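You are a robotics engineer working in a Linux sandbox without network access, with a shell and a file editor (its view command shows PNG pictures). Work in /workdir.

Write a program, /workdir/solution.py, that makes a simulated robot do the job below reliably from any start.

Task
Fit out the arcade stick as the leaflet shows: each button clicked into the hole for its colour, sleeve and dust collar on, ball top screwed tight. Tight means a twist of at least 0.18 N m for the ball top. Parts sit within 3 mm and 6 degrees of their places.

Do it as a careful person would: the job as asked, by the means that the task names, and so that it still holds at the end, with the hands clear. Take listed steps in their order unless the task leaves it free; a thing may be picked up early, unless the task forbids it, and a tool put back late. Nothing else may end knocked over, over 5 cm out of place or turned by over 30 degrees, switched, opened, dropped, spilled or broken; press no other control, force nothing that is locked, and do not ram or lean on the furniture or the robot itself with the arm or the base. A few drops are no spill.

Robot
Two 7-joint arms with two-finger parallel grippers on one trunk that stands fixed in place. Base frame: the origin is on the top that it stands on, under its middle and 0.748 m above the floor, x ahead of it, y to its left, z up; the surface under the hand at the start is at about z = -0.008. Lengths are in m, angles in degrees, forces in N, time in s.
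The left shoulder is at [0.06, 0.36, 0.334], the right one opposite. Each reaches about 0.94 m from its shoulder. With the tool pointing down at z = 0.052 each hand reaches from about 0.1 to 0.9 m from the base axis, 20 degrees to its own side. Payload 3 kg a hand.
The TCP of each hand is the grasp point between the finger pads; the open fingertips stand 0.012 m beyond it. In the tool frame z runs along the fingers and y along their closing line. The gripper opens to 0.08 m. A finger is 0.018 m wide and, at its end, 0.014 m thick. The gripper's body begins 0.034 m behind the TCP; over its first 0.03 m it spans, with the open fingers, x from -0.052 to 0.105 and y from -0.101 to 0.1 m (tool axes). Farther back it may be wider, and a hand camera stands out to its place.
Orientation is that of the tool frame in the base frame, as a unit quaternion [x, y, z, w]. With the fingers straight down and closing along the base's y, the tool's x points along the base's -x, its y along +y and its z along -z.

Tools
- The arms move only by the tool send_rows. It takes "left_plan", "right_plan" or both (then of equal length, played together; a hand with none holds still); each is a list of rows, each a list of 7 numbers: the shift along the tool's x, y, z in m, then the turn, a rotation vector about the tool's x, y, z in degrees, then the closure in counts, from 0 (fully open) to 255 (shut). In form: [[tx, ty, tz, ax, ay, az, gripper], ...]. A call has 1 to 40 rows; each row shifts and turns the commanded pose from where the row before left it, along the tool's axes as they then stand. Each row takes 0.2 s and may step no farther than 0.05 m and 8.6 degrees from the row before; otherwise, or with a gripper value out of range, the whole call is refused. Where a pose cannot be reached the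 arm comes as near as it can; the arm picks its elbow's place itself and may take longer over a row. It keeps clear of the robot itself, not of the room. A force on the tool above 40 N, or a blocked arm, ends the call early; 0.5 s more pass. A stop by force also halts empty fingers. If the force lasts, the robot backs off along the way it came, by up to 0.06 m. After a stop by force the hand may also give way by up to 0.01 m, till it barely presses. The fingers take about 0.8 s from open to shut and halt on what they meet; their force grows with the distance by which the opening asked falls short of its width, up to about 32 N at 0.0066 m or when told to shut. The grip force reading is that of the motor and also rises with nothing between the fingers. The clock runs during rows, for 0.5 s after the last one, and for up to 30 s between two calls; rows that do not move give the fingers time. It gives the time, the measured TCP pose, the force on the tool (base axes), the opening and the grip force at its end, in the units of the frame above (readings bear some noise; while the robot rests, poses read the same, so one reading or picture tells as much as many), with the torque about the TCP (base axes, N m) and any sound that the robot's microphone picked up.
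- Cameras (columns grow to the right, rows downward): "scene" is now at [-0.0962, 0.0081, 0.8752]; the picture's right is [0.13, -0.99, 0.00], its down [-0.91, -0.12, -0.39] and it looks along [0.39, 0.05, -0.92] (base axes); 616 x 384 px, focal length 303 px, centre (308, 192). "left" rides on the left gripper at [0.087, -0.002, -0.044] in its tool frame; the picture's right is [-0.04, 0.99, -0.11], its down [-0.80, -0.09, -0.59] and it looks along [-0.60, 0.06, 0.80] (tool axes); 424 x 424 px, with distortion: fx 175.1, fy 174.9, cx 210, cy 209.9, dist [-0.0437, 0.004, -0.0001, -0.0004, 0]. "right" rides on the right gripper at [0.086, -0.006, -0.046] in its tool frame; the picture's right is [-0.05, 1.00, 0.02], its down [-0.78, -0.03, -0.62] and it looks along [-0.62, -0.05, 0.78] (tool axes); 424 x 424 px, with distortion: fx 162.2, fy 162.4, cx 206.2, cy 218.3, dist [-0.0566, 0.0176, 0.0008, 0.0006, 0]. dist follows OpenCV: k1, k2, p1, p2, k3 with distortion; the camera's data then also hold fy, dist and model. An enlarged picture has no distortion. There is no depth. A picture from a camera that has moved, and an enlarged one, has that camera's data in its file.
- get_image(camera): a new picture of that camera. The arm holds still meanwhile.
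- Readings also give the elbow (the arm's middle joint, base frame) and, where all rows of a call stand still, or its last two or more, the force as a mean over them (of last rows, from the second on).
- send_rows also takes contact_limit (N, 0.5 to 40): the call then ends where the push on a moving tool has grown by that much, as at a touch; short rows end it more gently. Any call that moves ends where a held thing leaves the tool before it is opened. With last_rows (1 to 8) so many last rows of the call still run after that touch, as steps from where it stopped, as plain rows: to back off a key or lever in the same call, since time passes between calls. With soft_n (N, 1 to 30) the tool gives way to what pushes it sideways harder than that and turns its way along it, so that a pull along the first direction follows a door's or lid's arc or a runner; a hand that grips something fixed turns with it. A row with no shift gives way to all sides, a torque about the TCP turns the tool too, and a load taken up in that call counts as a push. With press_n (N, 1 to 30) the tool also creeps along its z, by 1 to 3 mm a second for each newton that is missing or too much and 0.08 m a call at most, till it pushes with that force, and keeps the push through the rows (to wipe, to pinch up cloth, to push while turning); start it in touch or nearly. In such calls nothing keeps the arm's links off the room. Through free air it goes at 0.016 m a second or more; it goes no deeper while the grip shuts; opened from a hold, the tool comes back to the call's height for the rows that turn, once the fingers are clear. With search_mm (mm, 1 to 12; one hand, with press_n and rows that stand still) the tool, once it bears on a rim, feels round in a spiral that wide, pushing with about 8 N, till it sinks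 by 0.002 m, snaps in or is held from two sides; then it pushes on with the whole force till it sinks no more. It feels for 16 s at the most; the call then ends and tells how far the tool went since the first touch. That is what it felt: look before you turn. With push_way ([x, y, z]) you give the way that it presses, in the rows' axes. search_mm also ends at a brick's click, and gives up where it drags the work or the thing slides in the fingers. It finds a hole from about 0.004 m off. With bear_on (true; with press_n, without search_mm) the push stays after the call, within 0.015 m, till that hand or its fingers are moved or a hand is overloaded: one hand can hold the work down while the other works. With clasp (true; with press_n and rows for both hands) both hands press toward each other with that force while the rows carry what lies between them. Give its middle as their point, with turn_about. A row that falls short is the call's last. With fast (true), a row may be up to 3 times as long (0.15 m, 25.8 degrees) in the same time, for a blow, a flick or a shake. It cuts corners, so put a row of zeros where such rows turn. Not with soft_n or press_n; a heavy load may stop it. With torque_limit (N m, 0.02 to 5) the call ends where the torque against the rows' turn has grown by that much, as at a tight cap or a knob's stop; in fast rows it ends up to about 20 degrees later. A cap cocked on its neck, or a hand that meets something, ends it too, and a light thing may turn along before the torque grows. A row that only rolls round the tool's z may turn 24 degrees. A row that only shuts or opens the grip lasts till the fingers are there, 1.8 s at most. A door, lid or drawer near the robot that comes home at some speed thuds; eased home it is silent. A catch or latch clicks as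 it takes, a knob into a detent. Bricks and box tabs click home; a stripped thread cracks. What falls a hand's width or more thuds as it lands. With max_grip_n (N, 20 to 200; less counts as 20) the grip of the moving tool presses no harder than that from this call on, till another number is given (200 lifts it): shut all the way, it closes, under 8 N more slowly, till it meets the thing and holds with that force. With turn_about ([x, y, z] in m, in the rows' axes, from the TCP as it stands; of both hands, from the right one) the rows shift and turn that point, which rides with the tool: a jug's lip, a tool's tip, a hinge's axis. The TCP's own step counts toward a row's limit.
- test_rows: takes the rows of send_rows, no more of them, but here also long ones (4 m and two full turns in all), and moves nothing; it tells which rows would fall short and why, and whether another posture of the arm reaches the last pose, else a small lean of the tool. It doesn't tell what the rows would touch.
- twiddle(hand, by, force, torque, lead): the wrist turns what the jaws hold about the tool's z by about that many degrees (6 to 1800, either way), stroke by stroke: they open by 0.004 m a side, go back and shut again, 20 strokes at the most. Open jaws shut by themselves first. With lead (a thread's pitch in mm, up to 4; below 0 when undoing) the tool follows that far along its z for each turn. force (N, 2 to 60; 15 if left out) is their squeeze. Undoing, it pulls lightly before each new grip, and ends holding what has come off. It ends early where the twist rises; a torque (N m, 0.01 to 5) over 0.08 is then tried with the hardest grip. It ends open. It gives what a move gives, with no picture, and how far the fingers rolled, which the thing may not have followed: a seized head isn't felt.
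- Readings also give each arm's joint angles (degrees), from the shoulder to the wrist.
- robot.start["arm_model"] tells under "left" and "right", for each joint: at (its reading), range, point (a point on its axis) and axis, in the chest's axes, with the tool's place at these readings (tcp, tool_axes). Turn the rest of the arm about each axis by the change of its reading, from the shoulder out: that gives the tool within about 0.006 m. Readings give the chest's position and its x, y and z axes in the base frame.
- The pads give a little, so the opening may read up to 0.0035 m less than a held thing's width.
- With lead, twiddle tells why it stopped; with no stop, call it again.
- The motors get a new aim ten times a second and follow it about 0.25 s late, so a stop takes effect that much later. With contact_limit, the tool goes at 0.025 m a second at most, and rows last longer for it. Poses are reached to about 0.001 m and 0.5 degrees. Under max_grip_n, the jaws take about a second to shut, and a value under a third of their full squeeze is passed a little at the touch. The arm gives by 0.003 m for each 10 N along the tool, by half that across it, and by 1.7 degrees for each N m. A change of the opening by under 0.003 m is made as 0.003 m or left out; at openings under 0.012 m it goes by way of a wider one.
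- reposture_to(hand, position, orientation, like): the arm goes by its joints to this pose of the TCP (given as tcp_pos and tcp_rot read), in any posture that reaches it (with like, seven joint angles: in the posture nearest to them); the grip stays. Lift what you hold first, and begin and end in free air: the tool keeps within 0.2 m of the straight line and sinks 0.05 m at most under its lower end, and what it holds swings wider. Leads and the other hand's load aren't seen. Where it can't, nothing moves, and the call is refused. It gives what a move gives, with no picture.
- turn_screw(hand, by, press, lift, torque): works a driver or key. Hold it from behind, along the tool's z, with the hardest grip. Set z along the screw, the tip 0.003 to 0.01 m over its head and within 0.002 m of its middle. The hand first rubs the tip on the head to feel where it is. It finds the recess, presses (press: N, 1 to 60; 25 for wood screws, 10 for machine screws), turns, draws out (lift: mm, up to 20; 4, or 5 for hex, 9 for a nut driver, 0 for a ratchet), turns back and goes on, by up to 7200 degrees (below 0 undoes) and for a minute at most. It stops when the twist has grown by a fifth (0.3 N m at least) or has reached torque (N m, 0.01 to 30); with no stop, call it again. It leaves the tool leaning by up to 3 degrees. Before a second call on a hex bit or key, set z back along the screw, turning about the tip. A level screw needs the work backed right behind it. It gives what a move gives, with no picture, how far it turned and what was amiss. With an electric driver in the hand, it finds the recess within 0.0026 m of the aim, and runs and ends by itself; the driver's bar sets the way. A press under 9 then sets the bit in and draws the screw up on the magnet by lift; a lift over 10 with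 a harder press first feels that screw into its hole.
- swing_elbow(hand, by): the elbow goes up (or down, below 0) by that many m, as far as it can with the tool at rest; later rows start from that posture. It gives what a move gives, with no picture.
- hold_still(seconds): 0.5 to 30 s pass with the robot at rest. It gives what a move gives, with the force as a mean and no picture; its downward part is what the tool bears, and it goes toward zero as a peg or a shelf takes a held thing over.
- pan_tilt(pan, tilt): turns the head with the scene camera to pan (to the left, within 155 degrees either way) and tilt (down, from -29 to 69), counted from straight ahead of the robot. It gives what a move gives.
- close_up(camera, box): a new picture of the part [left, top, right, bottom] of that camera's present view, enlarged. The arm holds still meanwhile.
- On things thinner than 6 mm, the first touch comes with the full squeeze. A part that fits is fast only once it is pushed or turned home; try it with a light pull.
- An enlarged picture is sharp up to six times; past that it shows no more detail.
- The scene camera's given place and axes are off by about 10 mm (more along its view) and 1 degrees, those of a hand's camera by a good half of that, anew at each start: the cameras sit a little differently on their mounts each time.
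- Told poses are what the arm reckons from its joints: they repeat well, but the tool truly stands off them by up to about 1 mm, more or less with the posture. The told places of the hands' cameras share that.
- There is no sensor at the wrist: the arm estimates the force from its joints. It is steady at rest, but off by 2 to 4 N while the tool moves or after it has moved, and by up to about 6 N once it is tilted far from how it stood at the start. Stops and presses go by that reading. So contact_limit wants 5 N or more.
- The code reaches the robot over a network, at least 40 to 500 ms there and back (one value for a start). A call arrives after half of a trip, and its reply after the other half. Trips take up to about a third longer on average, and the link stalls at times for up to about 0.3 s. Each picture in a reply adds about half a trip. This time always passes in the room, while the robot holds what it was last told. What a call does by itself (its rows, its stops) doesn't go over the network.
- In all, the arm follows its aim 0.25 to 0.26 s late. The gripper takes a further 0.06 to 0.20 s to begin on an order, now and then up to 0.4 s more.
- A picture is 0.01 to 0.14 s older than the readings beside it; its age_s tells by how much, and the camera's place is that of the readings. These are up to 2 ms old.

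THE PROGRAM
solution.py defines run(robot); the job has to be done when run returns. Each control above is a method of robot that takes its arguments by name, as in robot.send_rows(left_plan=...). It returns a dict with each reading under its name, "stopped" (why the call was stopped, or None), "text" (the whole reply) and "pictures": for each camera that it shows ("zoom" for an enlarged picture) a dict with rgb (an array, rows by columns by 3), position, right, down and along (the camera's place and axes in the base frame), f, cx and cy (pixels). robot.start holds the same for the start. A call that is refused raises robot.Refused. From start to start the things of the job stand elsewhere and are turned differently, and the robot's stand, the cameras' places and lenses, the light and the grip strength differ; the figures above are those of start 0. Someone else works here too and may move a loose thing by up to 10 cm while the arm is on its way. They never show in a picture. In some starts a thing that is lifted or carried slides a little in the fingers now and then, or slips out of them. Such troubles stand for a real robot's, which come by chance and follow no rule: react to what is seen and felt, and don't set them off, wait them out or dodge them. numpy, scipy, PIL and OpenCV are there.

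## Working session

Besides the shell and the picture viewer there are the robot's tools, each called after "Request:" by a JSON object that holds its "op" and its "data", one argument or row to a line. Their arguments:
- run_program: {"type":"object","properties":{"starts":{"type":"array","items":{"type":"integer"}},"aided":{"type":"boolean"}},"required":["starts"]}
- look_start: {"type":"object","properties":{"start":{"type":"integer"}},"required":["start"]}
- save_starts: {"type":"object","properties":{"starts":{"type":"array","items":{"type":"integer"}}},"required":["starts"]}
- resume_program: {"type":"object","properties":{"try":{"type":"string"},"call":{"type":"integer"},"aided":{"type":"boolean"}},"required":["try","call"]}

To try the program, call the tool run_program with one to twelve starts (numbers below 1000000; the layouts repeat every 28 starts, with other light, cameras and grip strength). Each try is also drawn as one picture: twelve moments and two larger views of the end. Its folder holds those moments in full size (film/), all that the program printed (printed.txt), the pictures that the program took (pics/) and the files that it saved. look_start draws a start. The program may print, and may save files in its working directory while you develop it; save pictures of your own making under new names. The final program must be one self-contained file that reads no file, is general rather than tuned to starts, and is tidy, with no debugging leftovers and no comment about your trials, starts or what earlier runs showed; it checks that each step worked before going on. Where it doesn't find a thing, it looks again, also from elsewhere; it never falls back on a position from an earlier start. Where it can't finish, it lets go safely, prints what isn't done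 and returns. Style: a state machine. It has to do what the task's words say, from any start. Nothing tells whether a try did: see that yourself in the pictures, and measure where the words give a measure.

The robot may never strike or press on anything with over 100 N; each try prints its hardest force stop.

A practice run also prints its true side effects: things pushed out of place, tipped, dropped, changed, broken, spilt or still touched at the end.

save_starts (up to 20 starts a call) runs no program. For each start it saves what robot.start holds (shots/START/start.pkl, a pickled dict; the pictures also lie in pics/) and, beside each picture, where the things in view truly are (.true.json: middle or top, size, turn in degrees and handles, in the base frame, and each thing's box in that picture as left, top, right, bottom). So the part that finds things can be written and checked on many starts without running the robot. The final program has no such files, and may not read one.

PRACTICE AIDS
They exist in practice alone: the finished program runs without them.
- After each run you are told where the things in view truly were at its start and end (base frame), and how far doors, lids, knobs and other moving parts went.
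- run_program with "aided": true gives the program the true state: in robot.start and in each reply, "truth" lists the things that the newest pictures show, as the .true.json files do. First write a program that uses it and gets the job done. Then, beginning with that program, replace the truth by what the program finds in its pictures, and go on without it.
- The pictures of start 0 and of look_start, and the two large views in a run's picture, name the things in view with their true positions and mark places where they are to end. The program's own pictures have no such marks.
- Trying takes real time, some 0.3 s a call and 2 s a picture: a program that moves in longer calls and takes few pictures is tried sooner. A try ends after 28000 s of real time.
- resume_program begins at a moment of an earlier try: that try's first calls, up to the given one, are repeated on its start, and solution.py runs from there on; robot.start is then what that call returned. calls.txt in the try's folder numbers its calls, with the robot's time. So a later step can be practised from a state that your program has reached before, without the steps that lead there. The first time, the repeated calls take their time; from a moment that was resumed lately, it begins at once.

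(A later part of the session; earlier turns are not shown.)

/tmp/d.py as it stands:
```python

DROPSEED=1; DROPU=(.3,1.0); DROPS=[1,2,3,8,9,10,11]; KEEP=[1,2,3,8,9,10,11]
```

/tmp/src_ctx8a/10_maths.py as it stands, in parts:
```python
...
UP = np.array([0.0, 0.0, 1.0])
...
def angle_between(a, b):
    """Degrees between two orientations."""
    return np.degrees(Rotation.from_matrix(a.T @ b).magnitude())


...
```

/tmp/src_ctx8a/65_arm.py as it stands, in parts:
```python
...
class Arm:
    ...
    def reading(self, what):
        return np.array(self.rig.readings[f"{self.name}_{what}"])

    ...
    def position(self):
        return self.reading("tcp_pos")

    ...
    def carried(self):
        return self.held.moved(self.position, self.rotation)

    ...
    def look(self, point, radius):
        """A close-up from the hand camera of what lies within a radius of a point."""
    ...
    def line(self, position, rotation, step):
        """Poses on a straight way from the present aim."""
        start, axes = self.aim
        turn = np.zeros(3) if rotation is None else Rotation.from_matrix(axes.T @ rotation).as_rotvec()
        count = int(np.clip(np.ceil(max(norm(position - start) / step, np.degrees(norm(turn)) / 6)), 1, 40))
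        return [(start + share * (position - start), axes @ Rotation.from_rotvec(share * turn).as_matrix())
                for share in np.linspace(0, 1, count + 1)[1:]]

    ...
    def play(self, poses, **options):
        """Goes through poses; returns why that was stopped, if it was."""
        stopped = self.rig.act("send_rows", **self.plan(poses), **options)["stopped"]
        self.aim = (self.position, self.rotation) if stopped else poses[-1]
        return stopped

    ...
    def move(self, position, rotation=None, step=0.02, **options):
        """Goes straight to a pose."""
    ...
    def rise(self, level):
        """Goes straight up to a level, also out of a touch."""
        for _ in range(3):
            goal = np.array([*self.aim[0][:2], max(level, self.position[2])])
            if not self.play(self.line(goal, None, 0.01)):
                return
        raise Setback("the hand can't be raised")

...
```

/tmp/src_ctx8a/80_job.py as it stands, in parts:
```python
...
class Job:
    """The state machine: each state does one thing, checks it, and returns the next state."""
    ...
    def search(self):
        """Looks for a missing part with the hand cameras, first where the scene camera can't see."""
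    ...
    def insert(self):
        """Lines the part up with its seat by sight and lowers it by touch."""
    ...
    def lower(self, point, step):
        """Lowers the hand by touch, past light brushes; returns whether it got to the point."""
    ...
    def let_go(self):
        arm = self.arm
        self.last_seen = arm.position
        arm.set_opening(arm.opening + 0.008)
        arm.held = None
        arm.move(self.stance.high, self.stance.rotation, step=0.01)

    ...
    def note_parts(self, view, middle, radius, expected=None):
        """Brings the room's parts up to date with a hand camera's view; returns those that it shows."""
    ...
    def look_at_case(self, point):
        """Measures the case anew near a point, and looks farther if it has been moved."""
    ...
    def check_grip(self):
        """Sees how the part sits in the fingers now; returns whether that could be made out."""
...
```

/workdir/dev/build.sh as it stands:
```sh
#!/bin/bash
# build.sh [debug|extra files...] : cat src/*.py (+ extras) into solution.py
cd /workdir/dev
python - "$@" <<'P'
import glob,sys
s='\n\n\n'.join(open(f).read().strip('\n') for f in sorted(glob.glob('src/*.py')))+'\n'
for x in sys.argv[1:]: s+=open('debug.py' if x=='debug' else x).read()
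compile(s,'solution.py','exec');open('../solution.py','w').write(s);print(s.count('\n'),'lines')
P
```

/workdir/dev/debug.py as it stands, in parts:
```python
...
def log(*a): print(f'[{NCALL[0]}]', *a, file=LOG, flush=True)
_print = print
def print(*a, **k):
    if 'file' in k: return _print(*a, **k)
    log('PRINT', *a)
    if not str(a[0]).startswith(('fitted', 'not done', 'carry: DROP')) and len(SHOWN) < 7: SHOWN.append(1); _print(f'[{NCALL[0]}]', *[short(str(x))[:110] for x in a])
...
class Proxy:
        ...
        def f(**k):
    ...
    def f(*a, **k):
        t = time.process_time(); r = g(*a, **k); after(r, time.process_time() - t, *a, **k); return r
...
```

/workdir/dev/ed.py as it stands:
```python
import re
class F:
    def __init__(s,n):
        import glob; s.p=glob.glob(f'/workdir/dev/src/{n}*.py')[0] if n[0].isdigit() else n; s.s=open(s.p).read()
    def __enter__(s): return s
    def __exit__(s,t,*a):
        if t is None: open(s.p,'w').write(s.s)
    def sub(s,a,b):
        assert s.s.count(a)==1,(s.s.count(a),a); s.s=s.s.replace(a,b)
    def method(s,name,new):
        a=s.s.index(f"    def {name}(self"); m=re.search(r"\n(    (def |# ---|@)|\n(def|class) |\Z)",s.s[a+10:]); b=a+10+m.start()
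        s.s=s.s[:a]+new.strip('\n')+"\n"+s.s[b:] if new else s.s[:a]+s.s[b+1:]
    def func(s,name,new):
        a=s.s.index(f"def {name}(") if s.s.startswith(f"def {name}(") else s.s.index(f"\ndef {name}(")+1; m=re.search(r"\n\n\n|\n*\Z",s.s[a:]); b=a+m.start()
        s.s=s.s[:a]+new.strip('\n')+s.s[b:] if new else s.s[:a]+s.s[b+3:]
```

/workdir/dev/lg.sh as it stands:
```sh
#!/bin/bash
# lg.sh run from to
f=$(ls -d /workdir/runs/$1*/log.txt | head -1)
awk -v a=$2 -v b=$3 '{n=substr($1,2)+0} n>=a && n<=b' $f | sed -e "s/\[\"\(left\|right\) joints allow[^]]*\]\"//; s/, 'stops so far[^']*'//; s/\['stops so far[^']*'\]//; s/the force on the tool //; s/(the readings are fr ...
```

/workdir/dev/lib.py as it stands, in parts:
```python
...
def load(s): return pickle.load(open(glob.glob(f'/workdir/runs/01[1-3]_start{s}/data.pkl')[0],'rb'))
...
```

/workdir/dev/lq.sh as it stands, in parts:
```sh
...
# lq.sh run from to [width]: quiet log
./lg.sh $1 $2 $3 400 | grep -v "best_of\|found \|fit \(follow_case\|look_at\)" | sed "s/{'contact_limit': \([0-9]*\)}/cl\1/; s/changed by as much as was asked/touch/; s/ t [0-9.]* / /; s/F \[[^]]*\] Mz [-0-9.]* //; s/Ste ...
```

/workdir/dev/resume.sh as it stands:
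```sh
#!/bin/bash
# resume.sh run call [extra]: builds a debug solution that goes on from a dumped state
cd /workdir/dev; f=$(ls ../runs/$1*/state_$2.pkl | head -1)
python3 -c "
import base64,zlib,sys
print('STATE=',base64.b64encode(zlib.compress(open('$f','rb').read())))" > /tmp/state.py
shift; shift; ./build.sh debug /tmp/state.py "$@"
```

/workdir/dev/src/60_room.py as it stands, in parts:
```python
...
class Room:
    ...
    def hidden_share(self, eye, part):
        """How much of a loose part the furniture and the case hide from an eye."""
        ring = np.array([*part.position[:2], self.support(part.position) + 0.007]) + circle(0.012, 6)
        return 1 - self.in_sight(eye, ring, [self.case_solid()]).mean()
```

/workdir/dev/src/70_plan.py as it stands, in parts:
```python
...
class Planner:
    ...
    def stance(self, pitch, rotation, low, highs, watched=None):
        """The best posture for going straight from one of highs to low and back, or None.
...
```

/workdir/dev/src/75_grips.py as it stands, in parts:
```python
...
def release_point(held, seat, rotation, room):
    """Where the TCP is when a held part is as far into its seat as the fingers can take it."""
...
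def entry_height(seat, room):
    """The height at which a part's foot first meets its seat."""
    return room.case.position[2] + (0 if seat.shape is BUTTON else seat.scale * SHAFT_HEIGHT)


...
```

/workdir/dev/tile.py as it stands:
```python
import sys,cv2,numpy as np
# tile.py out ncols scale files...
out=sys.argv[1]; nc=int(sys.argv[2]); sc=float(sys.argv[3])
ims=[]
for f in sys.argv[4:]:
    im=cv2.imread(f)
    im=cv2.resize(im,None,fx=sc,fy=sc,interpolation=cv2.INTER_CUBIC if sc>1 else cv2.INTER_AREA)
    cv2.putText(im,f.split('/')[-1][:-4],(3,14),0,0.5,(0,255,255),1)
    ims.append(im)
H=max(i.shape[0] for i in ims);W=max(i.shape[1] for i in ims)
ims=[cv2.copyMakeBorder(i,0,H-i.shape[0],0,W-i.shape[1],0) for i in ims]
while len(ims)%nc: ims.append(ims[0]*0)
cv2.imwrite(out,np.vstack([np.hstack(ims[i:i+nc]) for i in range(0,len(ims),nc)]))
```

```bash
cd /workdir/dev; cat > /tmp/e.py <<'E'
import sys; sys.path.insert(0,'/workdir/dev')
from ed import F
with F('80') as f:
    f.sub('''        fresh = self.note_parts(view, expected.position, 0.07, expected)
''','''        blind = room.hidden_share(view.origin, expected) > 0.5
        fresh = [expected] if blind else self.note_parts(view, expected.position, 0.07, expected)
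''')
E
python /tmp/e.py; grep -n "fitted: sleeve" ../runs/039_start75/log.txt; n=$(grep "fitted: sleeve" ../runs/039_start75/log.txt | sed 's/\[\([0-9]*\)\].*/\1/'); ./lg.sh 039_start75 $((n-16)) $((n+32)) 190 | grep -v best_of | sed "s/{'contact_limit': \([0-9]*\)}/cl\1/; s/changed by as much as was asked/touch/"
```

```text
4353:[399] PRINT fitted: sleeve
[383] . send r 9 cl6 t 486.4 [165.3 6.2 21.5] F [0.5 0.3 1.7] Mz 0.08 op 0.027 
[384] . send r 2 t 487.6 [165.4 6. 21.2] F [0.8 0.4 1.2] Mz 0.07 op 0.0122 
[385] . send r 7 t 489.6 [165.4 5.9 102.1] F [ 0.2 0.9 -0.5] Mz -0.09 op 0.0122 
[385] STATE -> carry cpu 0.0
[386] fit check_grip sleeve [165.2 6.7 92.2] tilt 0.0 s 0.78 err [ 0.2 1.7 -0.8] truetilt 0 moved [-0.1 0.7 -0. ]
[386] fit check_grip sleeve [166.7 8. 91.1] tilt 0.9 s 0.80 err [ 1.7 3. -1.9] truetilt 0 moved [-2.1 0.4 1.1]
[387] . send r 2 t 491.0 [165.7 6. 130.9] F [ 1. 0.1 -0.2] Mz -0.23 op 0.0122 
[388] . send r 14 t 494.4 [296.3 235.7 130.1] F [-0.2 0.8 1.6] Mz -0.08 op 0.0122 
[389] STATE -> insert cpu 0.3
[389] stance Step(kind='sleeve', hole=None) right cost 2.4 pitch -0 yaw 40 [296.4 235.7 70.6]
[390] fit look_at_case case s 0.97 moved [ 0.8 0.7 -0. ] 0.13
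[391] fit check_grip sleeve [296.3 236.1 119.7] tilt 0.2 s 0.81 err [ 0.3 1.1 -1.3] truetilt 0 moved [ 0.1 -0.4 0.5]
[391] fit check_grip sleeve [294. 234.5 121.8] tilt 2.5 s 0.77 err [-2. -0.5 0.8] truetilt 0 moved [ 2.9 -0.2 -1.6]
[392] . send r 5 cl10 t 496.4 [296.7 237.4 107.5] F [0.8 0. 0.8] Mz -0.01 op 0.0122 
[393] fit check_grip sleeve [296.9 237.8 97.4] tilt 0.1 s 0.89 err [ 0.9 0.8 -0.6] truetilt 0 moved [-0.1 -0.2 -0.3]
[393] fit check_grip sleeve [295.1 236.4 99.2] tilt 2.4 s 0.79 err [-0.9 -0.6 1.2] truetilt 0 moved [ 2.2 -0. -2.2]
[394] . send r 1 cl10 t 497.4 [296.8 237.2 104.5] F [0.9 1. 0.5] Mz -0.02 op 0.0122 
[395] . send r 29 cl6 t 500.3 [296.7 237.2 94.2] F [0.7 1.9 2.1] Mz -0.15 op 0.0122 row 12 : touch 
[396] . send r 20 cl6 t 504.9 [296.7 236.8 70.8] F [0.3 1.3 0.1] Mz -0.04 op 0.0122 
[397] . send r 2 t 506.1 [296.7 236.8 70.8] F [-0.2 1.2 0.3] Mz -0.04 op 0.0201 
[398] . send r 6 t 507.9 [295.7 235.9 130.8] F [1. 1.7 1.1] Mz -0.1 op 0.0201 
[398] STATE -> check_seat cpu 0.1
[399] fit is_seated sleeve [297. 237.5 59.4] tilt 0.1 s 0.87 err [ 0. 0.5 -0.6] truetilt 0 moved [ 0.2 0.2 -0.2]
[399] STATE -> tick_off cpu 0.0
[399] PRINT fitted: sleeve
[399] STATE -> choose cpu 0.0
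[400] STATE -> approach cpu 0.6
[400] stance Step(kind='collar', hole=None) right cost 5.4 pitch 0 yaw 180 [465.4 144.4 15.8]
[401] . repo r 0 t 513.6 [465.9 144.4 102.1] F [2. 0.8 0.6] Mz -0.01 op 0.0201 [ 20 41 34 104 -31 46 -110] 
[402] . send r 2 t 514.8 [465.9 144.6 102.1] F [1.9 0.8 0.5] Mz -0.01 op 0.035 
[403] found collar [467.4 144.6 3.8] tilt 0.0 s 0.85 err [-0.6 -0.4 -1.2] truetilt 0
[404] STATE -> grasp cpu 0.2
[405] . send r 11 cl10 t 518.0 [467.3 144.8 47.5] F [0.8 1.5 0.8] Mz 0.02 op 0.035 
[406] . send r 11 cl6 t 520.8 [467. 144.6 15.6] F [0.3 0.9 0.5] Mz 0.12 op 0.035 
[407] . send r 2 t 522.2 [467. 144.5 15.7] F [0.2 1.1 0.9] Mz 0.11 op 0.0201 
[408] . send r 8 t 524.4 [467. 144.8 102.3] F [0.7 1.6 0.1] Mz -0.09 op 0.0201 
[408] STATE -> carry cpu 0.0
[409] fit check_grip collar [467.2 144.8 90.7] tilt 0.1 s 0.74 err [-0.8 -0.2 -0.3] truetilt 0 moved [-0.2 0.1 -0.2]
[409] fit check_grip collar [466.7 144.9 90.4] tilt 0.6 s 0.76 err [-1.3 -0.1 -0.6] truetilt 0 moved [-0.7 0. 0.1]
[410] . send r 2 t 525.8 [466.9 144.7 125.3] F [ 0.4 0.2 -0.3] Mz -0.1 op 0.0201 
[411] . send r 10 t 528.4 [296.9 236.9 124.8] F [0.7 0.8 0.8] Mz 0.11 op 0.0201 
[412] STATE -> insert cpu 0.3
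[412] stance Step(kind='collar', hole=None) right cost 3.3 pitch 0 yaw 180 [296.6 237.2 65.3]
[413] fit look_at_case case s 0.77 moved [-0.6 -0.6 -0. ] 0.14
[414] fit check_grip collar [296.9 236.6 113.3] tilt 0.0 s 0.89 err [-1.1 -0.4 -0.7] truetilt 0 moved [-0.2 0.3 -0.2]
[414] fit check_grip collar [296.6 236.7 113.1] tilt 0.5 s 0.88 err [-1.4 -0.3 -0.9] truetilt 0 moved [-0.6 0.2 0.1]
[415] . send r 5 cl10 t 530.4 [296.8 236.8 101.1] F [1.1 0.6 0.7] Mz 0.13 op 0.0201 
[416] fit check_grip collar [296.7 236.5 89.8] tilt 0.1 s 0.78 err [-1.3 -0.5 -0.2] truetilt 0 moved [-0.1 0.1 -0.1]
[416] fit check_grip collar [296.6 236.5 89.7] tilt 0.3 s 0.78 err [-1.4 -0.5 -0.3] truetilt 0 moved [-0.2 0.1 -0.1]
[417] . send r 1 cl10 t 531.4 [296.9 237.1 98.8] F [-0.3 0.2 0.9] Mz 0.07 op 0.0201 
[418] . send r 29 cl6 t 534.4 [296.8 237.7 88.7] F [0.4 1.8 2.1] Mz 0.0 op 0.0201 row 12 : touch 
[419] . send r 20 cl6 t 535.7 [297.2 237.1 88.8] F [0.5 1. 2.7] Mz -0.04 op 0.0201 row 4 : touch 
[420] . send r 2 t 536.7 [296.9 237.1 90.1] F [0.4 1.3 2.2] Mz -0.09 op 0.0201 
[421] . send r 21 cl6 t 538.3 [297.2 237.8 88.8] F [-0.2 0.1 0.7] Mz -0.07 op 0.0201 row 5 : touch 
[422] . send r 20 cl6 t 539.7 [297.5 237.6 88.8] F [-0.2 1.2 0.4] Mz -0.01 op 0.0201 row 4 : touch 
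[423] . send r 2 t 540.7 [298.6 237.3 89.7] F [-0.9 1.3 -1.3] Mz -0.04 op 0.0201 
[424] . send r 21 cl6 t 542.0 [298.6 237.8 88.6] F [-0.1 0.2 0.2] Mz 0.02 op 0.0201 row 4 : touch 
[425] . send r 20 cl6 t 543.4 [298.8 238.1 88.6] F [-0.5 0.9 -0.5] Mz 0.04 op 0.0201 row 4 : touch 
[426] . send r 2 t 544.4 [297.3 237.8 89.8] F [-0.8 0.2 -0.4] Mz -0.01 op 0.0201 
[427] . send r 21 cl6 t 545.9 [297.6 238.3 88.8] F [-0.7 0. 1.3] Mz 0.04 op 0.0201 row 5 : touch 
[428] . send r 20 cl6 t 547.4 [297.8 238.7 88.8] F [-0.8 0.3 0.8] Mz 0.03 op 0.0201 row 4 : touch 
[429] . send r 2 t 548.5 [296.7 237.8 89.9] F [-0.4 0.4 -0.5] Mz -0.01 op 0.0201 
[430] . send r 21 cl6 t 550.0 [296.9 238.5 88.7] F [-0.3 -0.2 0.6] Mz -0.01 op 0.0201 row 5 : touch 
[431] . send r 20 cl6 t 551.4 [296.9 238. 88.7] F [ 1.2 -0.2 0.3] Mz -0.08 op 0.0201 row 4 : touch 
```

```bash
cd /workdir/dev; grep -c REFUSED ../runs/039_start75/log.txt; sed -n 406,410p ../runs/039_start75/calls.txt | cut -c1-120; grep -n "search_mm" ../runs/03*/log.txt | cut -c1-420 | sed 's/..\/runs\///' | head -8; grep -n "search_mm" -B6 -A6 /tmp/src_ctx7a/80_job.py | head -40; grep -n "def play" -A6 /tmp/src_ctx7a/65_arm.py
```

```text
0
406 520.8 s send_rows
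407 522.2 s send_rows
408 524.4 s send_rows
409 524.5 s close_up
410 525.8 s send_rows
032_start7/log.txt:4321:[110]    . send r 3 {'press_n': 6, 'search_mm': 3} t 175.4 [349.4 260.9  81.2] F [ 0.4 -0.4  4.3] Mz 0.02 op 0.0138  row 3 : it sank and bears again, or is held from two sides ['the right tool went since the first touch: [-0.0003, -0.0005, -0.0067]']
032_start7/log.txt:4367:[135]    . send r 3 {'press_n': 6, 'search_mm': 3} t 215.3 [347.3 262.4  64.2] F [ 0.8 -1.7  2.4] Mz 0.03 op 0.0219  row 3 : it sank and bears again, or is held from two sides ['the right tool went since the first touch: [0.0002, -0.0001, -0.0277]']
034_start0/log.txt:5351:[432]    . send r 3 {'press_n': 6, 'search_mm': 3} t 683.6 [273.5 273.9  72.4] F [-0.2 -0.9  0.7] Mz -0.23 op 0.0133  row 3 : it sank and bears again, or is held from two sides ['the right tool went since the first touch: [0.0, -0.0008, -0.0266]']
034_start10/log.txt:3328:[394]    . send r 3 {'press_n': 6, 'search_mm': 3} t 547.1 [260.7 164.9  75.1] F [ 0.1 -1.1  1.6] Mz 0.04 op 0.0133  row 3 : it sank and bears again, or is held from two sides ['the right tool went since the first touch: [-0.0002, -0.0007, -0.0269]']
034_start10/log.txt:3381:[421]    . send r 3 {'press_n': 6, 'search_mm': 3} t 608.4 [260.7 164.6  68.4] F [ 0.  -0.3  1.5] Mz 0.11 op 0.022  row 3 : it sank and bears again, or is held from two sides ['the right tool went since the first touch: [-0.0005, -0.0012, -0.027]']
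034_start25/log.txt:6958:[431]    . send r 3 {'press_n': 6, 'search_mm': 3} t 539.4 [288.6 188.2  65.1] F [-0.9 -0.8  0.9] Mz 0.03 op 0.0127  row 3 : it sank and bears again, or is held from two sides ['the right tool went since the first touch: [-0.0002, -0.0008, 0.0]']
034_start4/log.txt:2598:[201]    . send r 3 {'press_n': 6, 'search_mm': 3} t 304.8 [344.3 224.6  54.9] F [ 0.3 -0.4  3.1] Mz -0.04 op 0.0336  row 3 : it sank and bears again, or is held from two sides ['the right tool went since the first touch: [-0.0001, -0.0007, -0.0126]']
035_start1/log.txt:3498:[360]    . send r 3 {'press_n': 6, 'search_mm': 3} t 609.3 [330.  179.5  60.9] F [ 0.6 -2.4  2.9] Mz -0.03 op 0.0296  row 3 : it sank and bears again, or is held from two sides ['the right tool went since the first touch: [0.0003, -0.0008, -0.008]']
249-        low[:2] = aim[:2]
250-        if seat.shape is BALL:
251-            arm.feel(low - 0.003 * UP)
252-            return self.catch_thread
253-        self.rig.heard_snap = False
254-        if not self.lower(low, 0.0012):
255:            arm.play([arm.aim] * 3, press_n=6, search_mm=3, push_way=(-UP @ rotation).tolist())
256-            if arm.carried().foot[2] > entry - 0.004:
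257-                raise Setback(f"the {seat.kind} didn't find its seat")
258-        self.let_go()
259-        return self.check_seat
260-
261-    def check_seat(self):
170:    def play(self, poses, **options):
171-        """Goes through poses; returns why that was stopped, if it was."""
172-        stopped = self.rig.act("send_rows", **self.plan(poses), **options)["stopped"]
173-        self.aim = (self.position, self.rotation) if stopped or "press_n" in options else poses[-1]
174-        return stopped
175-
176-    def can_slide(self, position, rotation):
```

```bash
cd /workdir/dev; cat > exp/spiral.py <<'E'

# ---- DEV: compare searches
def own(j, level):
    arm = j.arm
    (middle, axes), stuck = arm.aim, arm.position[2]
    angles = 2 * np.pi * np.sqrt(np.arange(96) / 96) * 5
    spiral = np.stack([np.cos(angles), np.sin(angles), 0 * angles], 1) * angles[:, None] / 2 / np.pi * 0.0006
    for piece in np.split(spiral, 24):
        arm.play([(middle + p - 0.0015 * UP, axes) for p in piece])
        if arm.position[2] < stuck - 0.0008:
            arm.play(arm.line(arm.position, None, 0.001))
            if j.lower(np.array([*arm.aim[0][:2], level]), 0.0012): return True
    return False
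def builtin(j, level):
    arm = j.arm
    arm.play([arm.aim] * 3, press_n=4, search_mm=3, push_way=(-UP @ arm.rotation).tolist()); arm.aim = arm.position, arm.rotation
    return arm.position[2] < level + .004
def insert(self):
    arm, room, rotation = self.arm, self.room, self.stance.rotation
    self.look_at_case(self.seat.position); rng = np.random.default_rng(SEED)
    seat, entry = self.seat, entry_height(self.seat, room)
    for trial in range(NT):
        for gap in (0.005, 0.002):
            ok = self.check_grip()
            aim = np.array([*seat.position[:2], entry + gap]) - rotation @ arm.held.foot
            arm.move(aim, rotation, step=0.005, contact_limit=10)
        if trial % 2 == 0: a = rng.uniform(0, 7); e = rng.uniform(.001, .0022) * np.array([np.cos(a), np.sin(a), 0])
        arm.move(aim + e, rotation)
        low = release_point(arm.held, seat, rotation, room); low[:2] = (aim + e)[:2]
        n = NCALL[0]; first = self.lower(low, 0.0012); r = first or (own, builtin)[trial % 2](self, low[2])
        F = arm.reading('contact_force'); z = arm.position - low
        self.check_grip()
        _print(trial % 2, e[:2] * 1e3, first, r, NCALL[0] - n, z * 1e3, F, 'tilt %.1f' % arm.carried().tilt, [t['centre'][2] for t in TRUTH if 'sleeve' in t['name']])
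        arm.play(arm.line(arm.position, None, .001)); arm.rise(aim[2] + .006)
    return None
Job.insert = insert
E
printf '\nSEED=1; NT=14\n' > /tmp/d.py; ./resume.sh 039_start75 408 exp/spiral.py /tmp/d.py
```

```text
2256 lines
```

Request:
{"op": "resume_program", "data": {
  "try": "039_start75",
  "call": 408,
  "aided": true
}}

```text
start 75: the program ran to its end; ended at 1027 s after 337 calls; force stops 1, the hardest at 49 N; side effects: as collar is still touched; picture: runs/040_start75/film.png
truly, at the start (base frame, m): arcade stick case middle [0.292, 0.152, 0.04], turned -94.0 degrees; shaft sleeve middle [0.165, 0.005, 0.012], turned -35.0 degrees; dust collar middle [0.468, 0.145, 0.005], turned 118.0 degrees; red arcade button middle [0.137, 0.089, 0.013], turned -131.0 degrees; blue arcade button middle [0.214, 0.338, 0.013], turned -158.0 degrees; green arcade button middle [0.14, -0.19, 0.013], turned -35.0 degrees; yellow arcade button middle [0.134, 0.163, 0.013], turned -167.0 degrees; green arcade button middle [0.256, 0.418, 0.013], turned 157.0 degrees; yellow arcade button middle [0.439, -0.056, 0.013], turned 24.0 degrees; red arcade button middle [0.083, 0.222, 0.013], turned 132.0 degrees; blue arcade button middle [0.216, -0.101, 0.013], turned 152.0 degrees; ball top middle [0.298, -0.095, 0.015], turned -73.0 degrees; arcade stick leaflet middle [0.577, 0.406, 0.13], turned -85.0 degrees; dust filter middle [0.408, -0.187, 0.003], turned -131.0 degrees
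truly, at the end (base frame, m): arcade stick case middle [0.292, 0.152, 0.04], turned -94.0 degrees; shaft sleeve middle [0.297, 0.236, 0.06], turned -35.0 degrees; dust collar middle [0.296, 0.235, 0.094], turned 110.0 degrees; red arcade button middle [0.31, 0.153, 0.043], turned 165.0 degrees; blue arcade button middle [0.265, 0.047, 0.043], turned -137.0 degrees; green arcade button middle [0.318, 0.076, 0.043], turned -151.0 degrees; yellow arcade button middle [0.28, 0.122, 0.043], turned -103.0 degrees; green arcade button middle [0.27, 0.16, 0.043], turned 166.0 degrees; yellow arcade button middle [0.305, 0.04, 0.043], turned 29.0 degrees; red arcade button middle [0.278, 0.083, 0.043], turned -108.0 degrees; blue arcade button middle [0.32, 0.114, 0.043], turned -175.0 degrees; ball top middle [0.298, -0.095, 0.015], turned -73.0 degrees; arcade stick leaflet middle [0.577, 0.406, 0.13], turned -85.0 degrees; dust filter middle [0.316, -0.198, 0.003], turned -88.0 degrees; dust filter middle [0.229, -0.194, 0.003], turned -66.0 degrees; dust filter middle [0.408, -0.187, 0.003], turned -131.0 degrees
0 [-1.9 -0.9] True True 4 [ 0.   0.1 -0.1] [0.4 1.4 1.4] tilt 0.1 [0.06]
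1 [-1.9 -0.9] False False 4 [ 0.5 -0.3 12.4] [-0.3 -0.5  0.9] tilt 0.1 [0.06]
0 [1.1 1.8] False False 91 [-0.6 -1.5  5.3] [0.  0.  0.6] tilt 0.2 [0.06]
1 [1.1 1.8] False False 4 [-0.9 -1.7  5.3] [0.6 0.  2.5] tilt 0.4 [0.06]
0 [-0.9  1.2] False True 13 [ 0.6 -1.  -0.3] [1.4 1.6 0.8] tilt 0.6 [0.06]
1 [-0.9  1.2] False False 4 [ 0.5 -2.2 10.5] [0.8 0.5 0.1] tilt 0.7 [0.06]
0 [ 1.3 -0.7] False False 74 [-1.2  0.1 11.9] [0.2 0.3 1.3] tilt 0.6 [0.06]
1 [ 1.3 -0.7] False False 4 [-2.5  0.1 18.6] [1.  1.  1.7] tilt 0.4 [0.06]
0 [-0.8 -0.7] False True 10 [-0.8 -0.7 -0.7] [0.7 0.4 1.6] tilt 0.4 [0.06]
1 [-0.8 -0.7] False True 4 [-0.6 -0.5  2.7] [1.7 0.3 0.9] tilt 0.5 [0.06]
0 [ 0.9 -1.4] True True 4 [-0.6  0.6  2. ] [0.6 0.  2.2] tilt 0.5 [0.06]
1 [ 0.9 -1.4] True True 2 [-0.3  0.7  1.8] [1.7 1.6 3.5] tilt 0.6 [0.06]
0 [-1.3  1.4] False True 12 [-0.7 -0.9  0. ] [ 1.5 -0.6  1.6] tilt 0.6 [0.06]
1 [-1.3  1.4] False False 4 [-0.3 -2.7 21.3] [0.2 1.8 1.6] tilt 1.0 [0.06]
left Step(kind='collar', hole=None) real 1089 s cpu 3
```

```bash
cd /workdir/dev; ./lg.sh 040_start75 414 470 200 | grep "send" | sed "s/{'contact_limit': \([0-9]*\)}/cl\1/; s/changed by as much as was asked/touch/; s/ t [0-9.]* / /; s/ Mz.*op 0.0[0-9]*//; s/. send r//" | cut -c1-170; grep -h "stop\|force" ../runs/040_start75/log.txt | grep -v "as was asked" | cut -c1-250 | head
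```

```text
[415]  5 cl10 [296.1 236.9 102.3] F [1.1 0.7 0.4] 
[417]  1 cl10 [296.9 237.1 99.5] F [0.2 0. 0.5] 
[418]  1 [294.8 235.8 99.5] F [ 0.8 -1. 1. ] 
[419]  29 cl6 [295.2 236.2 88.6] F [0.7 0.8 1.3] row 13 : touch 
[420]  20 cl6 [295.3 236. 86.5] F [-0.2 0.9 0.9] row 6 : touch 
[421]  18 cl6 [294.7 235.9 65.2] F [0.4 1.4 1.4] 
[423]  1 [294.8 236. 65.4] F [0.3 1.4 1.5] 
[424]  4 [294.9 235.4 105.2] F [ 0.1 0.9 -0.2] 
[426]  1 cl10 [296. 236.3 101.3] F [-3. 0. 0.7] 
[428]  1 cl10 [297.1 237.3 98.8] F [0.1 2.1 0.8] 
[429]  1 [295.1 236.1 98.9] F [1.2 2.3 0.8] 
[430]  29 cl6 [295.2 236.4 83.2] F [0. 0.5 2.1] row 17 : touch 
[431]  15 cl6 [295.2 236.4 83.1] F [-0.5 0.5 2.1] row 3 : touch 
[432]  3 {'press_n': 4, 'search_mm': 3} [295.4 235.6 77.7] F [-0.3 -0.5 0.9] row 3 : it sank and bears again, or is held from two sides ['the right tool went since th
[434]  1 [295.5 235.7 77.7] F [-0.3 -0.1 0.6] 
[435]  3 [295. 235.3 104.5] F [ 0.2 1.3 -0.2] 
[437]  1 cl10 [296.1 236.3 101.5] F [-0.2 0.1 1.3] 
[439]  1 cl10 [296.8 237.7 99. ] F [-0.2 1.6 1. ] 
[440]  1 [297.4 238.4 98.5] F [-0.6 1.2 0.4] 
[441]  29 cl6 [297.1 238.3 94.7] F [-0.4 0.9 1.4] row 7 : touch 
[442]  25 cl6 [297.2 238.3 94.5] F [-0.1 1.6 1. ] row 3 : touch 
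[443]  4 [297.1 238.3 94.2] F [-2.5 -0.4 2.6] 
[444]  4 [297. 238.3 94.2] F [-0.8 -2.8 3.9] 
[445]  4 [296.9 238.3 94.1] F [-0.4 0.1 2.6] 
[446]  4 [297.7 237.9 93.4] F [-2.3 -1.8 2.1] 
[447]  2 [297.7 237.7 93.3] F [0.1 1.5 0.4] 
[448]  24 cl6 [297. 237.3 89.4] F [0.6 0.4 1.9] row 5 : touch 
[449]  20 cl6 [296.7 237.3 85.6] F [-0.7 0.6 1.1] row 6 : touch 
[450]  17 cl6 [296.8 237.4 78. ] F [0.4 0.7 1.6] row 8 : touch 
[451]  4 [297.1 237.5 91.1] F [-2.7 -6.9 -0.9] 
[452]  4 [296.8 237.5 91.6] F [0.4 0.4 0.2] 
[453]  22 cl6 [296.5 237.4 77.9] F [0. 2. 0.5] row 15 : touch 
[454]  11 cl6 [296.5 237.4 77.9] F [0.2 1.9 0.7] row 4 : touch 
[455]  4 [296.6 237.9 91.8] F [ 0.7 -4.5 -0.2] 
[456]  2 [296.6 237.8 92. ] F [ 0.4 -2.7 1.1] 
[457]  22 cl6 [296.4 237.5 77.8] F [1.2 1.4 1.3] row 13 : touch 
[458]  11 cl6 [296.4 237.6 77.8] F [1.3 2.1 1. ] row 2 : touch 
[459]  4 [296.7 237.6 93. ] F [0.1 1.3 0.2] 
[460]  1 [296.7 237.6 92.9] F [0.8 1.7 0.2] 
[461]  23 cl6 [296.5 237.4 78. ] F [2.5 0.4 1.8] row 14 : touch 
[462]  11 cl6 [296.5 237.4 77.9] F [2.3 0.4 2.2] row 3 : touch 
[463]  4 [297.1 237.3 92.8] F [-1.5 -0.1 0.8] 
[464]  2 [297.1 237.3 92.8] F [0.1 0.8 0.5] 
[465]  23 cl6 [296.6 237.7 77.8] F [1. 1.4 2. ] row 16 : touch 
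[466]  11 cl6 [296.6 237.7 77.7] F [1.3 1.3 1.9] row 4 : touch 
[467]  4 [297.2 237.6 93. ] F [-4.3 -4.9 2.7] 
[468]  3 [297.1 237.4 93.2] F [0.5 0.6 1.2] 
[469]  23 cl6 [296.5 237.3 78.2] F [ 0.6 -0.3 1.6] row 16 : touch 
[470]  11 cl6 [296.5 237.4 78.1] F [ 0.8 -0.5 1.5] row 3 : touch 
```

```bash
cd /workdir/dev; ls ../runs/040_start75/pics/*.png | head -12 | xargs -n1 basename | tr '\n' ' '; python tile.py t.png 4 0.7 $(ls ../runs/040_start75/pics/*zoom*.png | sed -n 3,10p); python - <<'E'
import pickle
R=pickle.load(open('/workdir/runs/040_start75/rec.pkl','rb'))
for r in R[1::2][:42]:
    T=r[-1]; print(r[0],[(t['name'][:5],t['centre'],t['tilt'],t.get('foot_top_z')) for t in T if 'sleeve' in t['name'] or 'collar' in t['name']]) if r[0]<440 else None
E
grep -n "49\b" ../runs/040_start75/log.txt | grep -i " N" | head -3 | cut -c1-250
```

```text
454_zoom.png 458_zoom.png 459_zoom.png 461_zoom.png 467_zoom.png 470_zoom.png 472_zoom.png 479_zoom.png 482_zoom.png 484_zoom.png 582_zoom.png 585_zoom.png 409 [('shaft', [0.297, 0.237, 0.06], 0, [0.048, 0.073]), ('dust ', [0.468, 0.145, 0.091], 0, [0.086, 0.097])]
414 [('shaft', [0.297, 0.237, 0.06], 0, [0.048, 0.073]), ('dust ', [0.298, 0.238, 0.114], 0, [0.109, 0.12])]
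416 [('shaft', [0.297, 0.237, 0.06], 0, [0.048, 0.073]), ('dust ', [0.297, 0.237, 0.091], 0, [0.086, 0.097])]
422 [('shaft', [0.296, 0.236, 0.06], 0, [0.048, 0.073]), ('dust ', [0.296, 0.236, 0.054], 0, [0.049, 0.06])]
425 [('shaft', [0.297, 0.236, 0.082], 0, [0.07, 0.095]), ('dust ', [0.296, 0.235, 0.094], 0, [0.089, 0.1])]
427 [('shaft', [0.297, 0.237, 0.078], 1, [0.066, 0.091]), ('dust ', [0.297, 0.236, 0.09], 0, [0.085, 0.096])]
433 [('shaft', [0.296, 0.237, 0.06], 0, [0.048, 0.073]), ('dust ', [0.296, 0.236, 0.067], 0, [0.062, 0.072])]
436 [('shaft', [0.296, 0.236, 0.087], 0, [0.075, 0.1]), ('dust ', [0.296, 0.235, 0.094], 0, [0.089, 0.099])]
438 [('shaft', [0.297, 0.237, 0.084], 1, [0.071, 0.096]), ('dust ', [0.297, 0.236, 0.091], 0, [0.085, 0.096])]
```

View /workdir/dev/t.png

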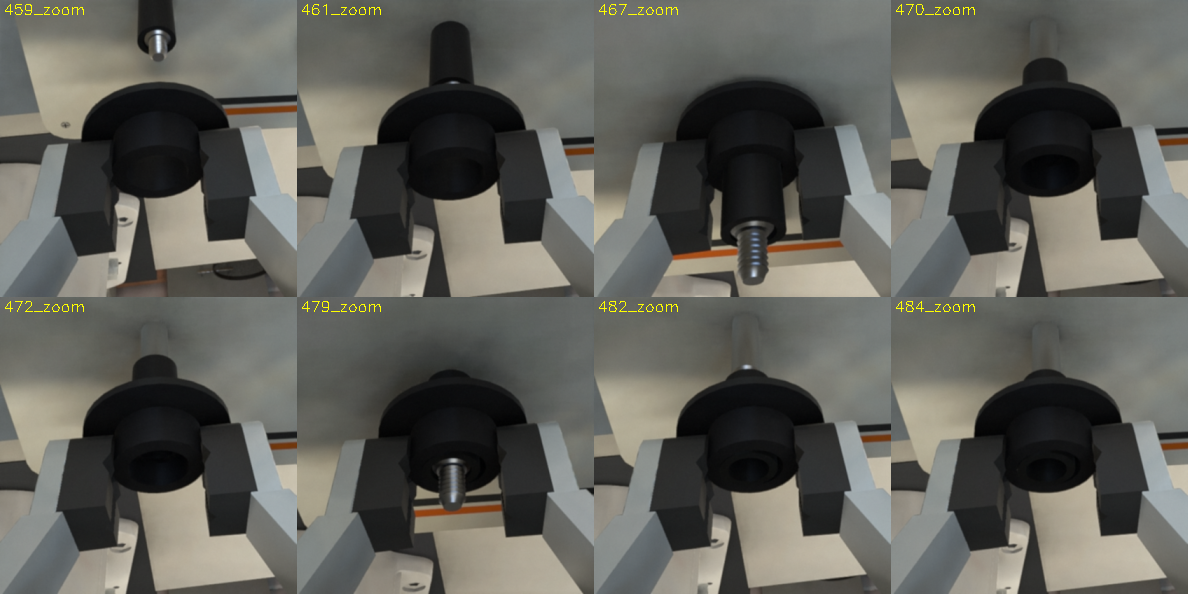

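```bash
cd /workdir/dev; ./lg.sh 039_start75 432 560 200 | grep "send\|PRINT\|STATE" | sed "s/{'contact_limit': \([0-9]*\)}/cl\1/; s/changed by as much as was asked/touch/; s/ t [0-9.]* / /; s/ Mz.*op / /; s/. send r//; s/row [0-9]* ://" | cut -c1-100 | awk 'NR<14 || NR>52' | head -75
```

```text
[432]  2 [296.7 236.9 89.9] F [ 0.7 -0.8 -1.1] 0.0201 
[433]  21 cl6 [296.9 237.2 88.6] F [-0.1 -0.4 0.6] 0.0201  touch 
[434]  20 cl6 [296.8 237. 88.6] F [-0.3 -0.1 0.9] 0.0201  touch 
[435]  2 [296.9 236. 89.6] F [ 0.3 -0.1 -0.1] 0.0201 
[436]  21 cl6 [296.9 236.8 88.6] F [ 0.4 -0.4 1.1] 0.0201  touch 
[437]  20 cl6 [297.4 236.5 88.6] F [1. 0.4 1.6] 0.0201  touch 
[438]  2 [298.4 236.6 89.7] F [0.7 0.7 0.7] 0.0201 
[439]  21 cl6 [298.8 237.3 88.8] F [0. 0.9 2. ] 0.0201  touch 
[440]  20 cl6 [298.4 237.2 88.8] F [-0.2 1. 1.2] 0.0201  touch 
[440] PRINT insert: the collar didn't find its seat
[441]  2 [298.4 237.2 88.8] F [-0.2 1. 0.8] 0.0201 
[442]  4 [298.4 236.3 124.9] F [0.9 1.3 1. ] 0.0201 
[442] STATE -> carry cpu 0.0
[488]  2 [297.1 236.8 71.3] F [0. 0.4 0.4] 0.0198 
[489]  6 cl6 [297. 236.8 70.8] F [0.9 0.5 1.8] 0.0198  touch 
[490]  2 [296.9 236.9 70.9] F [ 0.7 -1.7 1. ] 0.0198 
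[491]  6 cl6 [296.9 236.9 70.8] F [1.2 0.7 1.7] 0.0198  touch 
[492]  2 [296.1 236.5 71.9] F [1.8 0.6 0.9] 0.0198 
[493]  6 cl6 [296.2 236.9 70.9] F [1.6 0.8 1.7] 0.0198  touch 
[494]  5 cl6 [296.4 237. 70.8] F [1.3 0.5 1.8] 0.0198  touch 
[495]  2 [296. 236.5 71.7] F [ 3.3 -0.4 0.8] 0.0198 
[496]  6 cl6 [296. 236.8 70.7] F [ 1.8 -0.6 1.5] 0.0198  touch 
[497]  5 cl6 [296. 236.7 70.6] F [1.3 0.2 1.8] 0.0198  touch 
[498]  2 [296.3 235.7 71.4] F [ 1. 2.5 -0.6] 0.0198 
[499]  6 cl6 [296.1 236.4 70.8] F [-0.6 0. 0.4] 0.0198  touch 
[500]  2 [297. 236.1 71.7] F [ 0.3 1. -0.2] 0.0198 
[501]  6 cl6 [296.9 236.6 70.9] F [1. 1. 0.9] 0.0198  touch 
[502]  5 cl6 [296.9 236.6 70.9] F [1. 1.4 0.9] 0.0198  touch 
[502] PRINT insert: the collar didn't find its seat
[503]  2 [296.9 236.6 70.8] F [1.1 1. 1.1] 0.0198 
[504]  6 [297.3 235.9 124.9] F [ 0.1 0.2 -0.4] 0.0198 
[504] STATE -> carry cpu 0.0
[505] STATE -> set_down cpu 0.0
[506]  16 [459.7 -19.7 124.9] F [-0.2 1.6 -0.4] 0.0198 
[507]  2 [459.7 -19.9 102. ] F [ 0.7 -0.7 1.8] 0.0198 
[509]  19 cl6 [460.7 -19. 40.3] F [0.7 0.5 1.8] 0.0198  touch ['heard: thud']
[510]  2 [459.6 -19.1 40.3] F [0.9 0.7 0.3] 0.0277 
[511]  7 [460. -19.9 101.9] F [1. 1. 0.] 0.0277 
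[512] STATE -> choose cpu 1.0
[512] STATE -> recover cpu 0.0
[513]  2 [460.1 -19.9 101.9] F [0.9 1.3 0. ] 0.0277 
[514]  1 [460.1 -19.9 101.9] F [0.9 1.1 0.1] 0.0277 
[526] STATE -> search cpu 1.7
[531]  2 [386.8 223.7 176.2] F [0.7 1.2 1.6] 0.0802 
[550] STATE -> choose cpu 5.0
[550] STATE -> recover cpu 0.0
[551]  2 [103.7 46.2 167.5] F [0.9 2.5 0.6] 0.0802 
[552]  1 [103.7 46.2 167.5] F [1. 2.4 0.8] 0.0802 
```

```bash
cd /workdir/dev; cat > t_col.py <<'E'
import pickle,glob,re,numpy as np,os
for d in sorted(glob.glob('/workdir/runs/0[2-4]*')):
    if not os.path.exists(d+'/rec.pkl') or os.path.getsize(d+'/log.txt')>2e7: continue
    L=[l for l in open(d+'/log.txt',errors='ignore') if l.startswith('[')]
    idx=[i for i,l in enumerate(L) if 'STATE -> insert' in l and "kind='collar'" in L[min(i+1,len(L)-1)]]
    if not idx: continue
    try: R=pickle.load(open(d+'/rec.pkl','rb'))
    except Exception as e: continue
    k=[re.search(r' k (\S+)',l)[1] for l in L if 'ADJUST' in l]
    for i in idx[:3]:
        low=np.array(re.search(r'\[([^\]]*)\]\s*$',L[i+1])[1].split(),float); S=[]
        for l in L[i+2:]:
            if 'STATE' in l: break
            if "'contact_limit': 6" in l or 'search' in l:
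                p=np.array(re.search(r' t \S+ \[([^\]]*)\]',l)[1].split(),float); n=int(l[1:l.index(']')]); S.append((n,round(p[2]-low[2],1)))
        if not S: continue
        T=[r[-1] for r in R if r[0]<S[0][0]][-1]; g=lambda s:next((t for t in T if s in t['name']),None)
        a,b=g('collar'),g('sleeve'); key=[x for x in a if 'turn' in x or 'yaw' in x][0] if a else None
        print(d[14:],k[:1],a and b and (round(a[key]-b[key])%360,round((a[key]-b[key])%30),round((a[key]-b[key])%22.5)),[z for n,z in S][:8])
E
python t_col.py | sed 's/np.float64//g'
```

```text
025_start2 ['1.0038'] (74, 14, 6) [(-0.5)]
028_start0 ['1.0493'] (8, 8, 8) [(-0.1)]
028_start4 ['1.0556'] None [(0.4)]
032_start7 ['1.0789'] (316, 16, 1) [(26.9), (26.9), (-0.8)]
033_start22 ['0.9501'] (41, 11, 18) [(-0.6)]
033_start9 ['0.9638'] None [(0.1)]
034_start0 ['1.0495'] (30, 0, 8) [(1.7)]
034_start10 ['1.0656'] (60, 0, 15) [(26.0), (26.1), (-0.9)]
034_start25 ['0.9876'] (356, 26, 18) [(0.3)]
034_start4 ['1.0556'] (38, 8, 16) [(0.5)]
035_start1 ['0.9452'] (277, 7, 7) [(0.0)]
035_start13 ['0.0157'] (122, 2, 10) [(0.4)]
035_start14 ['1.0183'] (346, 16, 8) [(24.6), (24.1), (-1.5)]
035_start15 ['0.9760'] (40, 10, 18) [(24.1), (22.0), (1.6)]
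035_start2 ['1.0019'] (73, 13, 6) [(-0.6)]
035_start21 ['0.9760'] (179, 29, 22) [(24.0), (23.9), (18.4)]
035_start23 ['1.0495'] (293, 23, 0) [(0.4)]
035_start5 ['0.9342'] (175, 25, 18) [(-0.1)]
038_start6 ['0.9530'] (132, 12, 20) [(23.6), (23.6), (23.6), (23.6)]
038_start8 ['1.0042'] (154, 4, 19) [(24.7), (24.7), (25.1), (25.1)]
039_start17 ['0.9573'] None [(23.2), (20.9), (1.1)]
039_start20 ['0.9659'] (130, 10, 18) [(21.5), (21.1), (0.5)]
039_start24 ['0.9463'] (212, 2, 10) [(22.5), (0.1)]
039_start26 ['1.0243'] (65, 5, 20) [(25.0), (0.1)]
039_start75 ['0.9620'] (158, 8, 0) [(23.4), (23.5), (23.5), (23.5), (23.3), (23.3), (23.5), (23.5)]
039_start75 ['0.9620'] (188, 8, 8) [(23.6), (23.6), (23.4), (23.4), (23.7), (23.5), (23.5), (23.5)]
039_start75 ['0.9620'] (218, 8, 16) [(5.6), (5.6), (5.5), (5.5), (5.5), (5.5), (5.6), (5.5)]
040_start75 [] (158, 8, 0) [(23.3), (21.2), (-0.1), (17.9), (17.8), (12.4), (29.4), (29.2)]
```

```bash
cd /workdir/dev; cat > exp/spiral.py <<'E'

# ---- DEV: collar on sleeve
def sl(j):
    j.check_grip(); return [(t['name'][:5], t['foot_top_z'][0], t['tilt'], [v for k, v in t.items() if 'turn' in k or 'yaw' in k][0]) for t in TRUTH if 'sleeve' in t['name'] or 'collar' in t['name']]
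def builtin(j):
    arm = j.arm
    arm.play([arm.aim] * 3, press_n=6, search_mm=3, push_way=(-UP @ arm.rotation).tolist()); arm.aim = arm.position, arm.rotation
def insert(self):
    arm, room, rotation = self.arm, self.room, self.stance.rotation
    self.look_at_case(self.seat.position)
    seat, entry = self.seat, entry_height(self.seat, room)
    for gap in (0.005, 0.002):
        ok = self.check_grip()
        aim = np.array([*seat.position[:2], entry + gap]) - rotation @ arm.held.foot
        arm.move(aim, rotation, step=0.005, contact_limit=10)
    low = release_point(arm.held, seat, rotation, room); low[:2] = aim[:2]
    def say(w): _print(w, (arm.position - low) * 1e3, arm.reading('contact_force'), np.round(arm.reading('moment') * 100), '%.1f' % angle_between(arm.rotation, rotation))
    _print(self.lower(low, 0.0012)); say('lower')
    builtin(self); say('built'); _print(sl(self))
    c = arm.position
    for d in [(1, 0), (-1, 0), (0, 1), (0, -1)]:
        arm.play(arm.line(c + .002 * np.array([*d, 0]), rotation, .001)); arm.play([arm.aim] * 2); say(d)
    arm.play(arm.line(c, rotation, .001))
    for dz in (4, 8, 12, 16, 12, 8):
        arm.play(arm.line(np.array([*c[:2], low[2] + dz / 1e3]), rotation, .001)); say(dz); _print(sl(self))
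    self.let_go(); self.arm.look(seat.position, .04); _print([(t['name'][:5], t['foot_top_z'][0], t['tilt']) for t in TRUTH if 'sleeve' in t['name'] or 'collar' in t['name']])
    return None
Job.insert = insert
E
./resume.sh 039_start75 408 exp/spiral.py
```

```text
2246 lines
```

Request:
{"op": "resume_program", "data": {
  "try": "039_start75",
  "call": 408,
  "aided": true
}}

```text
start 75: the program ran to its end; ended at 568 s after 37 calls; force stops 0; side effects: none; picture: runs/041_start75/film.png
truly, at the start (base frame, m): arcade stick case middle [0.292, 0.152, 0.04], turned -94.0 degrees; shaft sleeve middle [0.165, 0.005, 0.012], turned -35.0 degrees; dust collar middle [0.468, 0.145, 0.005], turned 118.0 degrees; red arcade button middle [0.137, 0.089, 0.013], turned -131.0 degrees; blue arcade button middle [0.214, 0.338, 0.013], turned -158.0 degrees; green arcade button middle [0.14, -0.19, 0.013], turned -35.0 degrees; yellow arcade button middle [0.134, 0.163, 0.013], turned -167.0 degrees; green arcade button middle [0.256, 0.418, 0.013], turned 157.0 degrees; yellow arcade button middle [0.439, -0.056, 0.013], turned 24.0 degrees; red arcade button middle [0.083, 0.222, 0.013], turned 132.0 degrees; blue arcade button middle [0.216, -0.101, 0.013], turned 152.0 degrees; ball top middle [0.298, -0.095, 0.015], turned -73.0 degrees; arcade stick leaflet middle [0.577, 0.406, 0.13], turned -85.0 degrees; dust filter middle [0.408, -0.187, 0.003], turned -131.0 degrees
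truly, at the end (base frame, m): arcade stick case middle [0.292, 0.152, 0.04], turned -94.0 degrees; shaft sleeve middle [0.297, 0.237, 0.06], turned -29.0 degrees; dust collar middle [0.297, 0.237, 0.053], turned 116.0 degrees; red arcade button middle [0.31, 0.153, 0.043], turned 165.0 degrees; blue arcade button middle [0.265, 0.047, 0.043], turned -137.0 degrees; green arcade button middle [0.318, 0.076, 0.043], turned -150.0 degrees; yellow arcade button middle [0.28, 0.121, 0.043], turned -103.0 degrees; green arcade button middle [0.27, 0.16, 0.043], turned 166.0 degrees; yellow arcade button middle [0.305, 0.04, 0.043], turned 30.0 degrees; red arcade button middle [0.278, 0.083, 0.043], turned -108.0 degrees; blue arcade button middle [0.32, 0.114, 0.043], turned -175.0 degrees; ball top middle [0.298, -0.095, 0.015], turned -73.0 degrees; arcade stick leaflet middle [0.577, 0.406, 0.13], turned -85.0 degrees; second window handle middle [0.79, -0.011, 0.536], turned to 0.0 degrees (shut 0.0, open 90.0)
truly, parts that move: second window handle turns from 0 (shut) to 90 (open) degrees: 0 at the start, 0 to 0 on the way, 0 at the end
False
lower [ 0.3  0.3 23.5] [ 0.8 -0.1  0.9] [25. 15.  8.] 0.3
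built [-0.7  0.  -1.5] [1.  0.4 1. ] [38. 10.  5.] 0.2
[('shaft', 0.048, 0, -36.0), ('dust ', 0.048, 0, 117.0)]
(1, 0) [ 0.4 -0.1 -1.3] [-2.1 -0.1  0.4] [37.  2.  0.] 0.3
(-1, 0) [-2.1 -0.2 -1.3] [3.  0.8 0. ] [33.  3. -5.] 0.3
(0, 1) [-1.6  0.8 -1.3] [-0.4 -3.7  1.5] [35. -1. -7.] 0.3
(0, -1) [-0.8 -1.9 -1.5] [-0.2  3.   0.8] [35. 10. -7.] 0.3
4 [-0.7 -0.5  3.3] [ 0.8 -1.9 -1.3] [32.  7. -4.] 0.3
[('shaft', 0.052, 0, -29.0), ('dust ', 0.052, 0, 116.0)]
8 [-0.6  0.   8.3] [0.9 1.5 0.1] [ 26.   0. -12.] 0.3
[('shaft', 0.048, 0, -29.0), ('dust ', 0.057, 0, 116.0)]
12 [-0.6 -0.1 11.6] [ 0.1  1.1 -0.5] [ 23.   0. -14.] 0.2
[('shaft', 0.048, 0, -29.0), ('dust ', 0.061, 0, 116.0)]
16 [-0.9  0.  15.4] [ 0.7  1.3 -1.2] [ 23.   1. -16.] 0.3
[('shaft', 0.048, 0, -29.0), ('dust ', 0.065, 0, 116.0)]
12 [-0.9  0.1 12.3] [0.6 0.4 0. ] [35.  3. -5.] 0.3
[('shaft', 0.048, 0, -29.0), ('dust ', 0.062, 0, 116.0)]
8 [-0.9  0.2  8.4] [-0.1  0.9  0.1] [29. 15. -6.] 0.3
[('shaft', 0.048, 0, -29.0), ('dust ', 0.057, 0, 116.0)]
[('shaft', 0.048, 0), ('dust ', 0.048, 0)]
left Step(kind='collar', hole=None) real 48 s cpu 1
```

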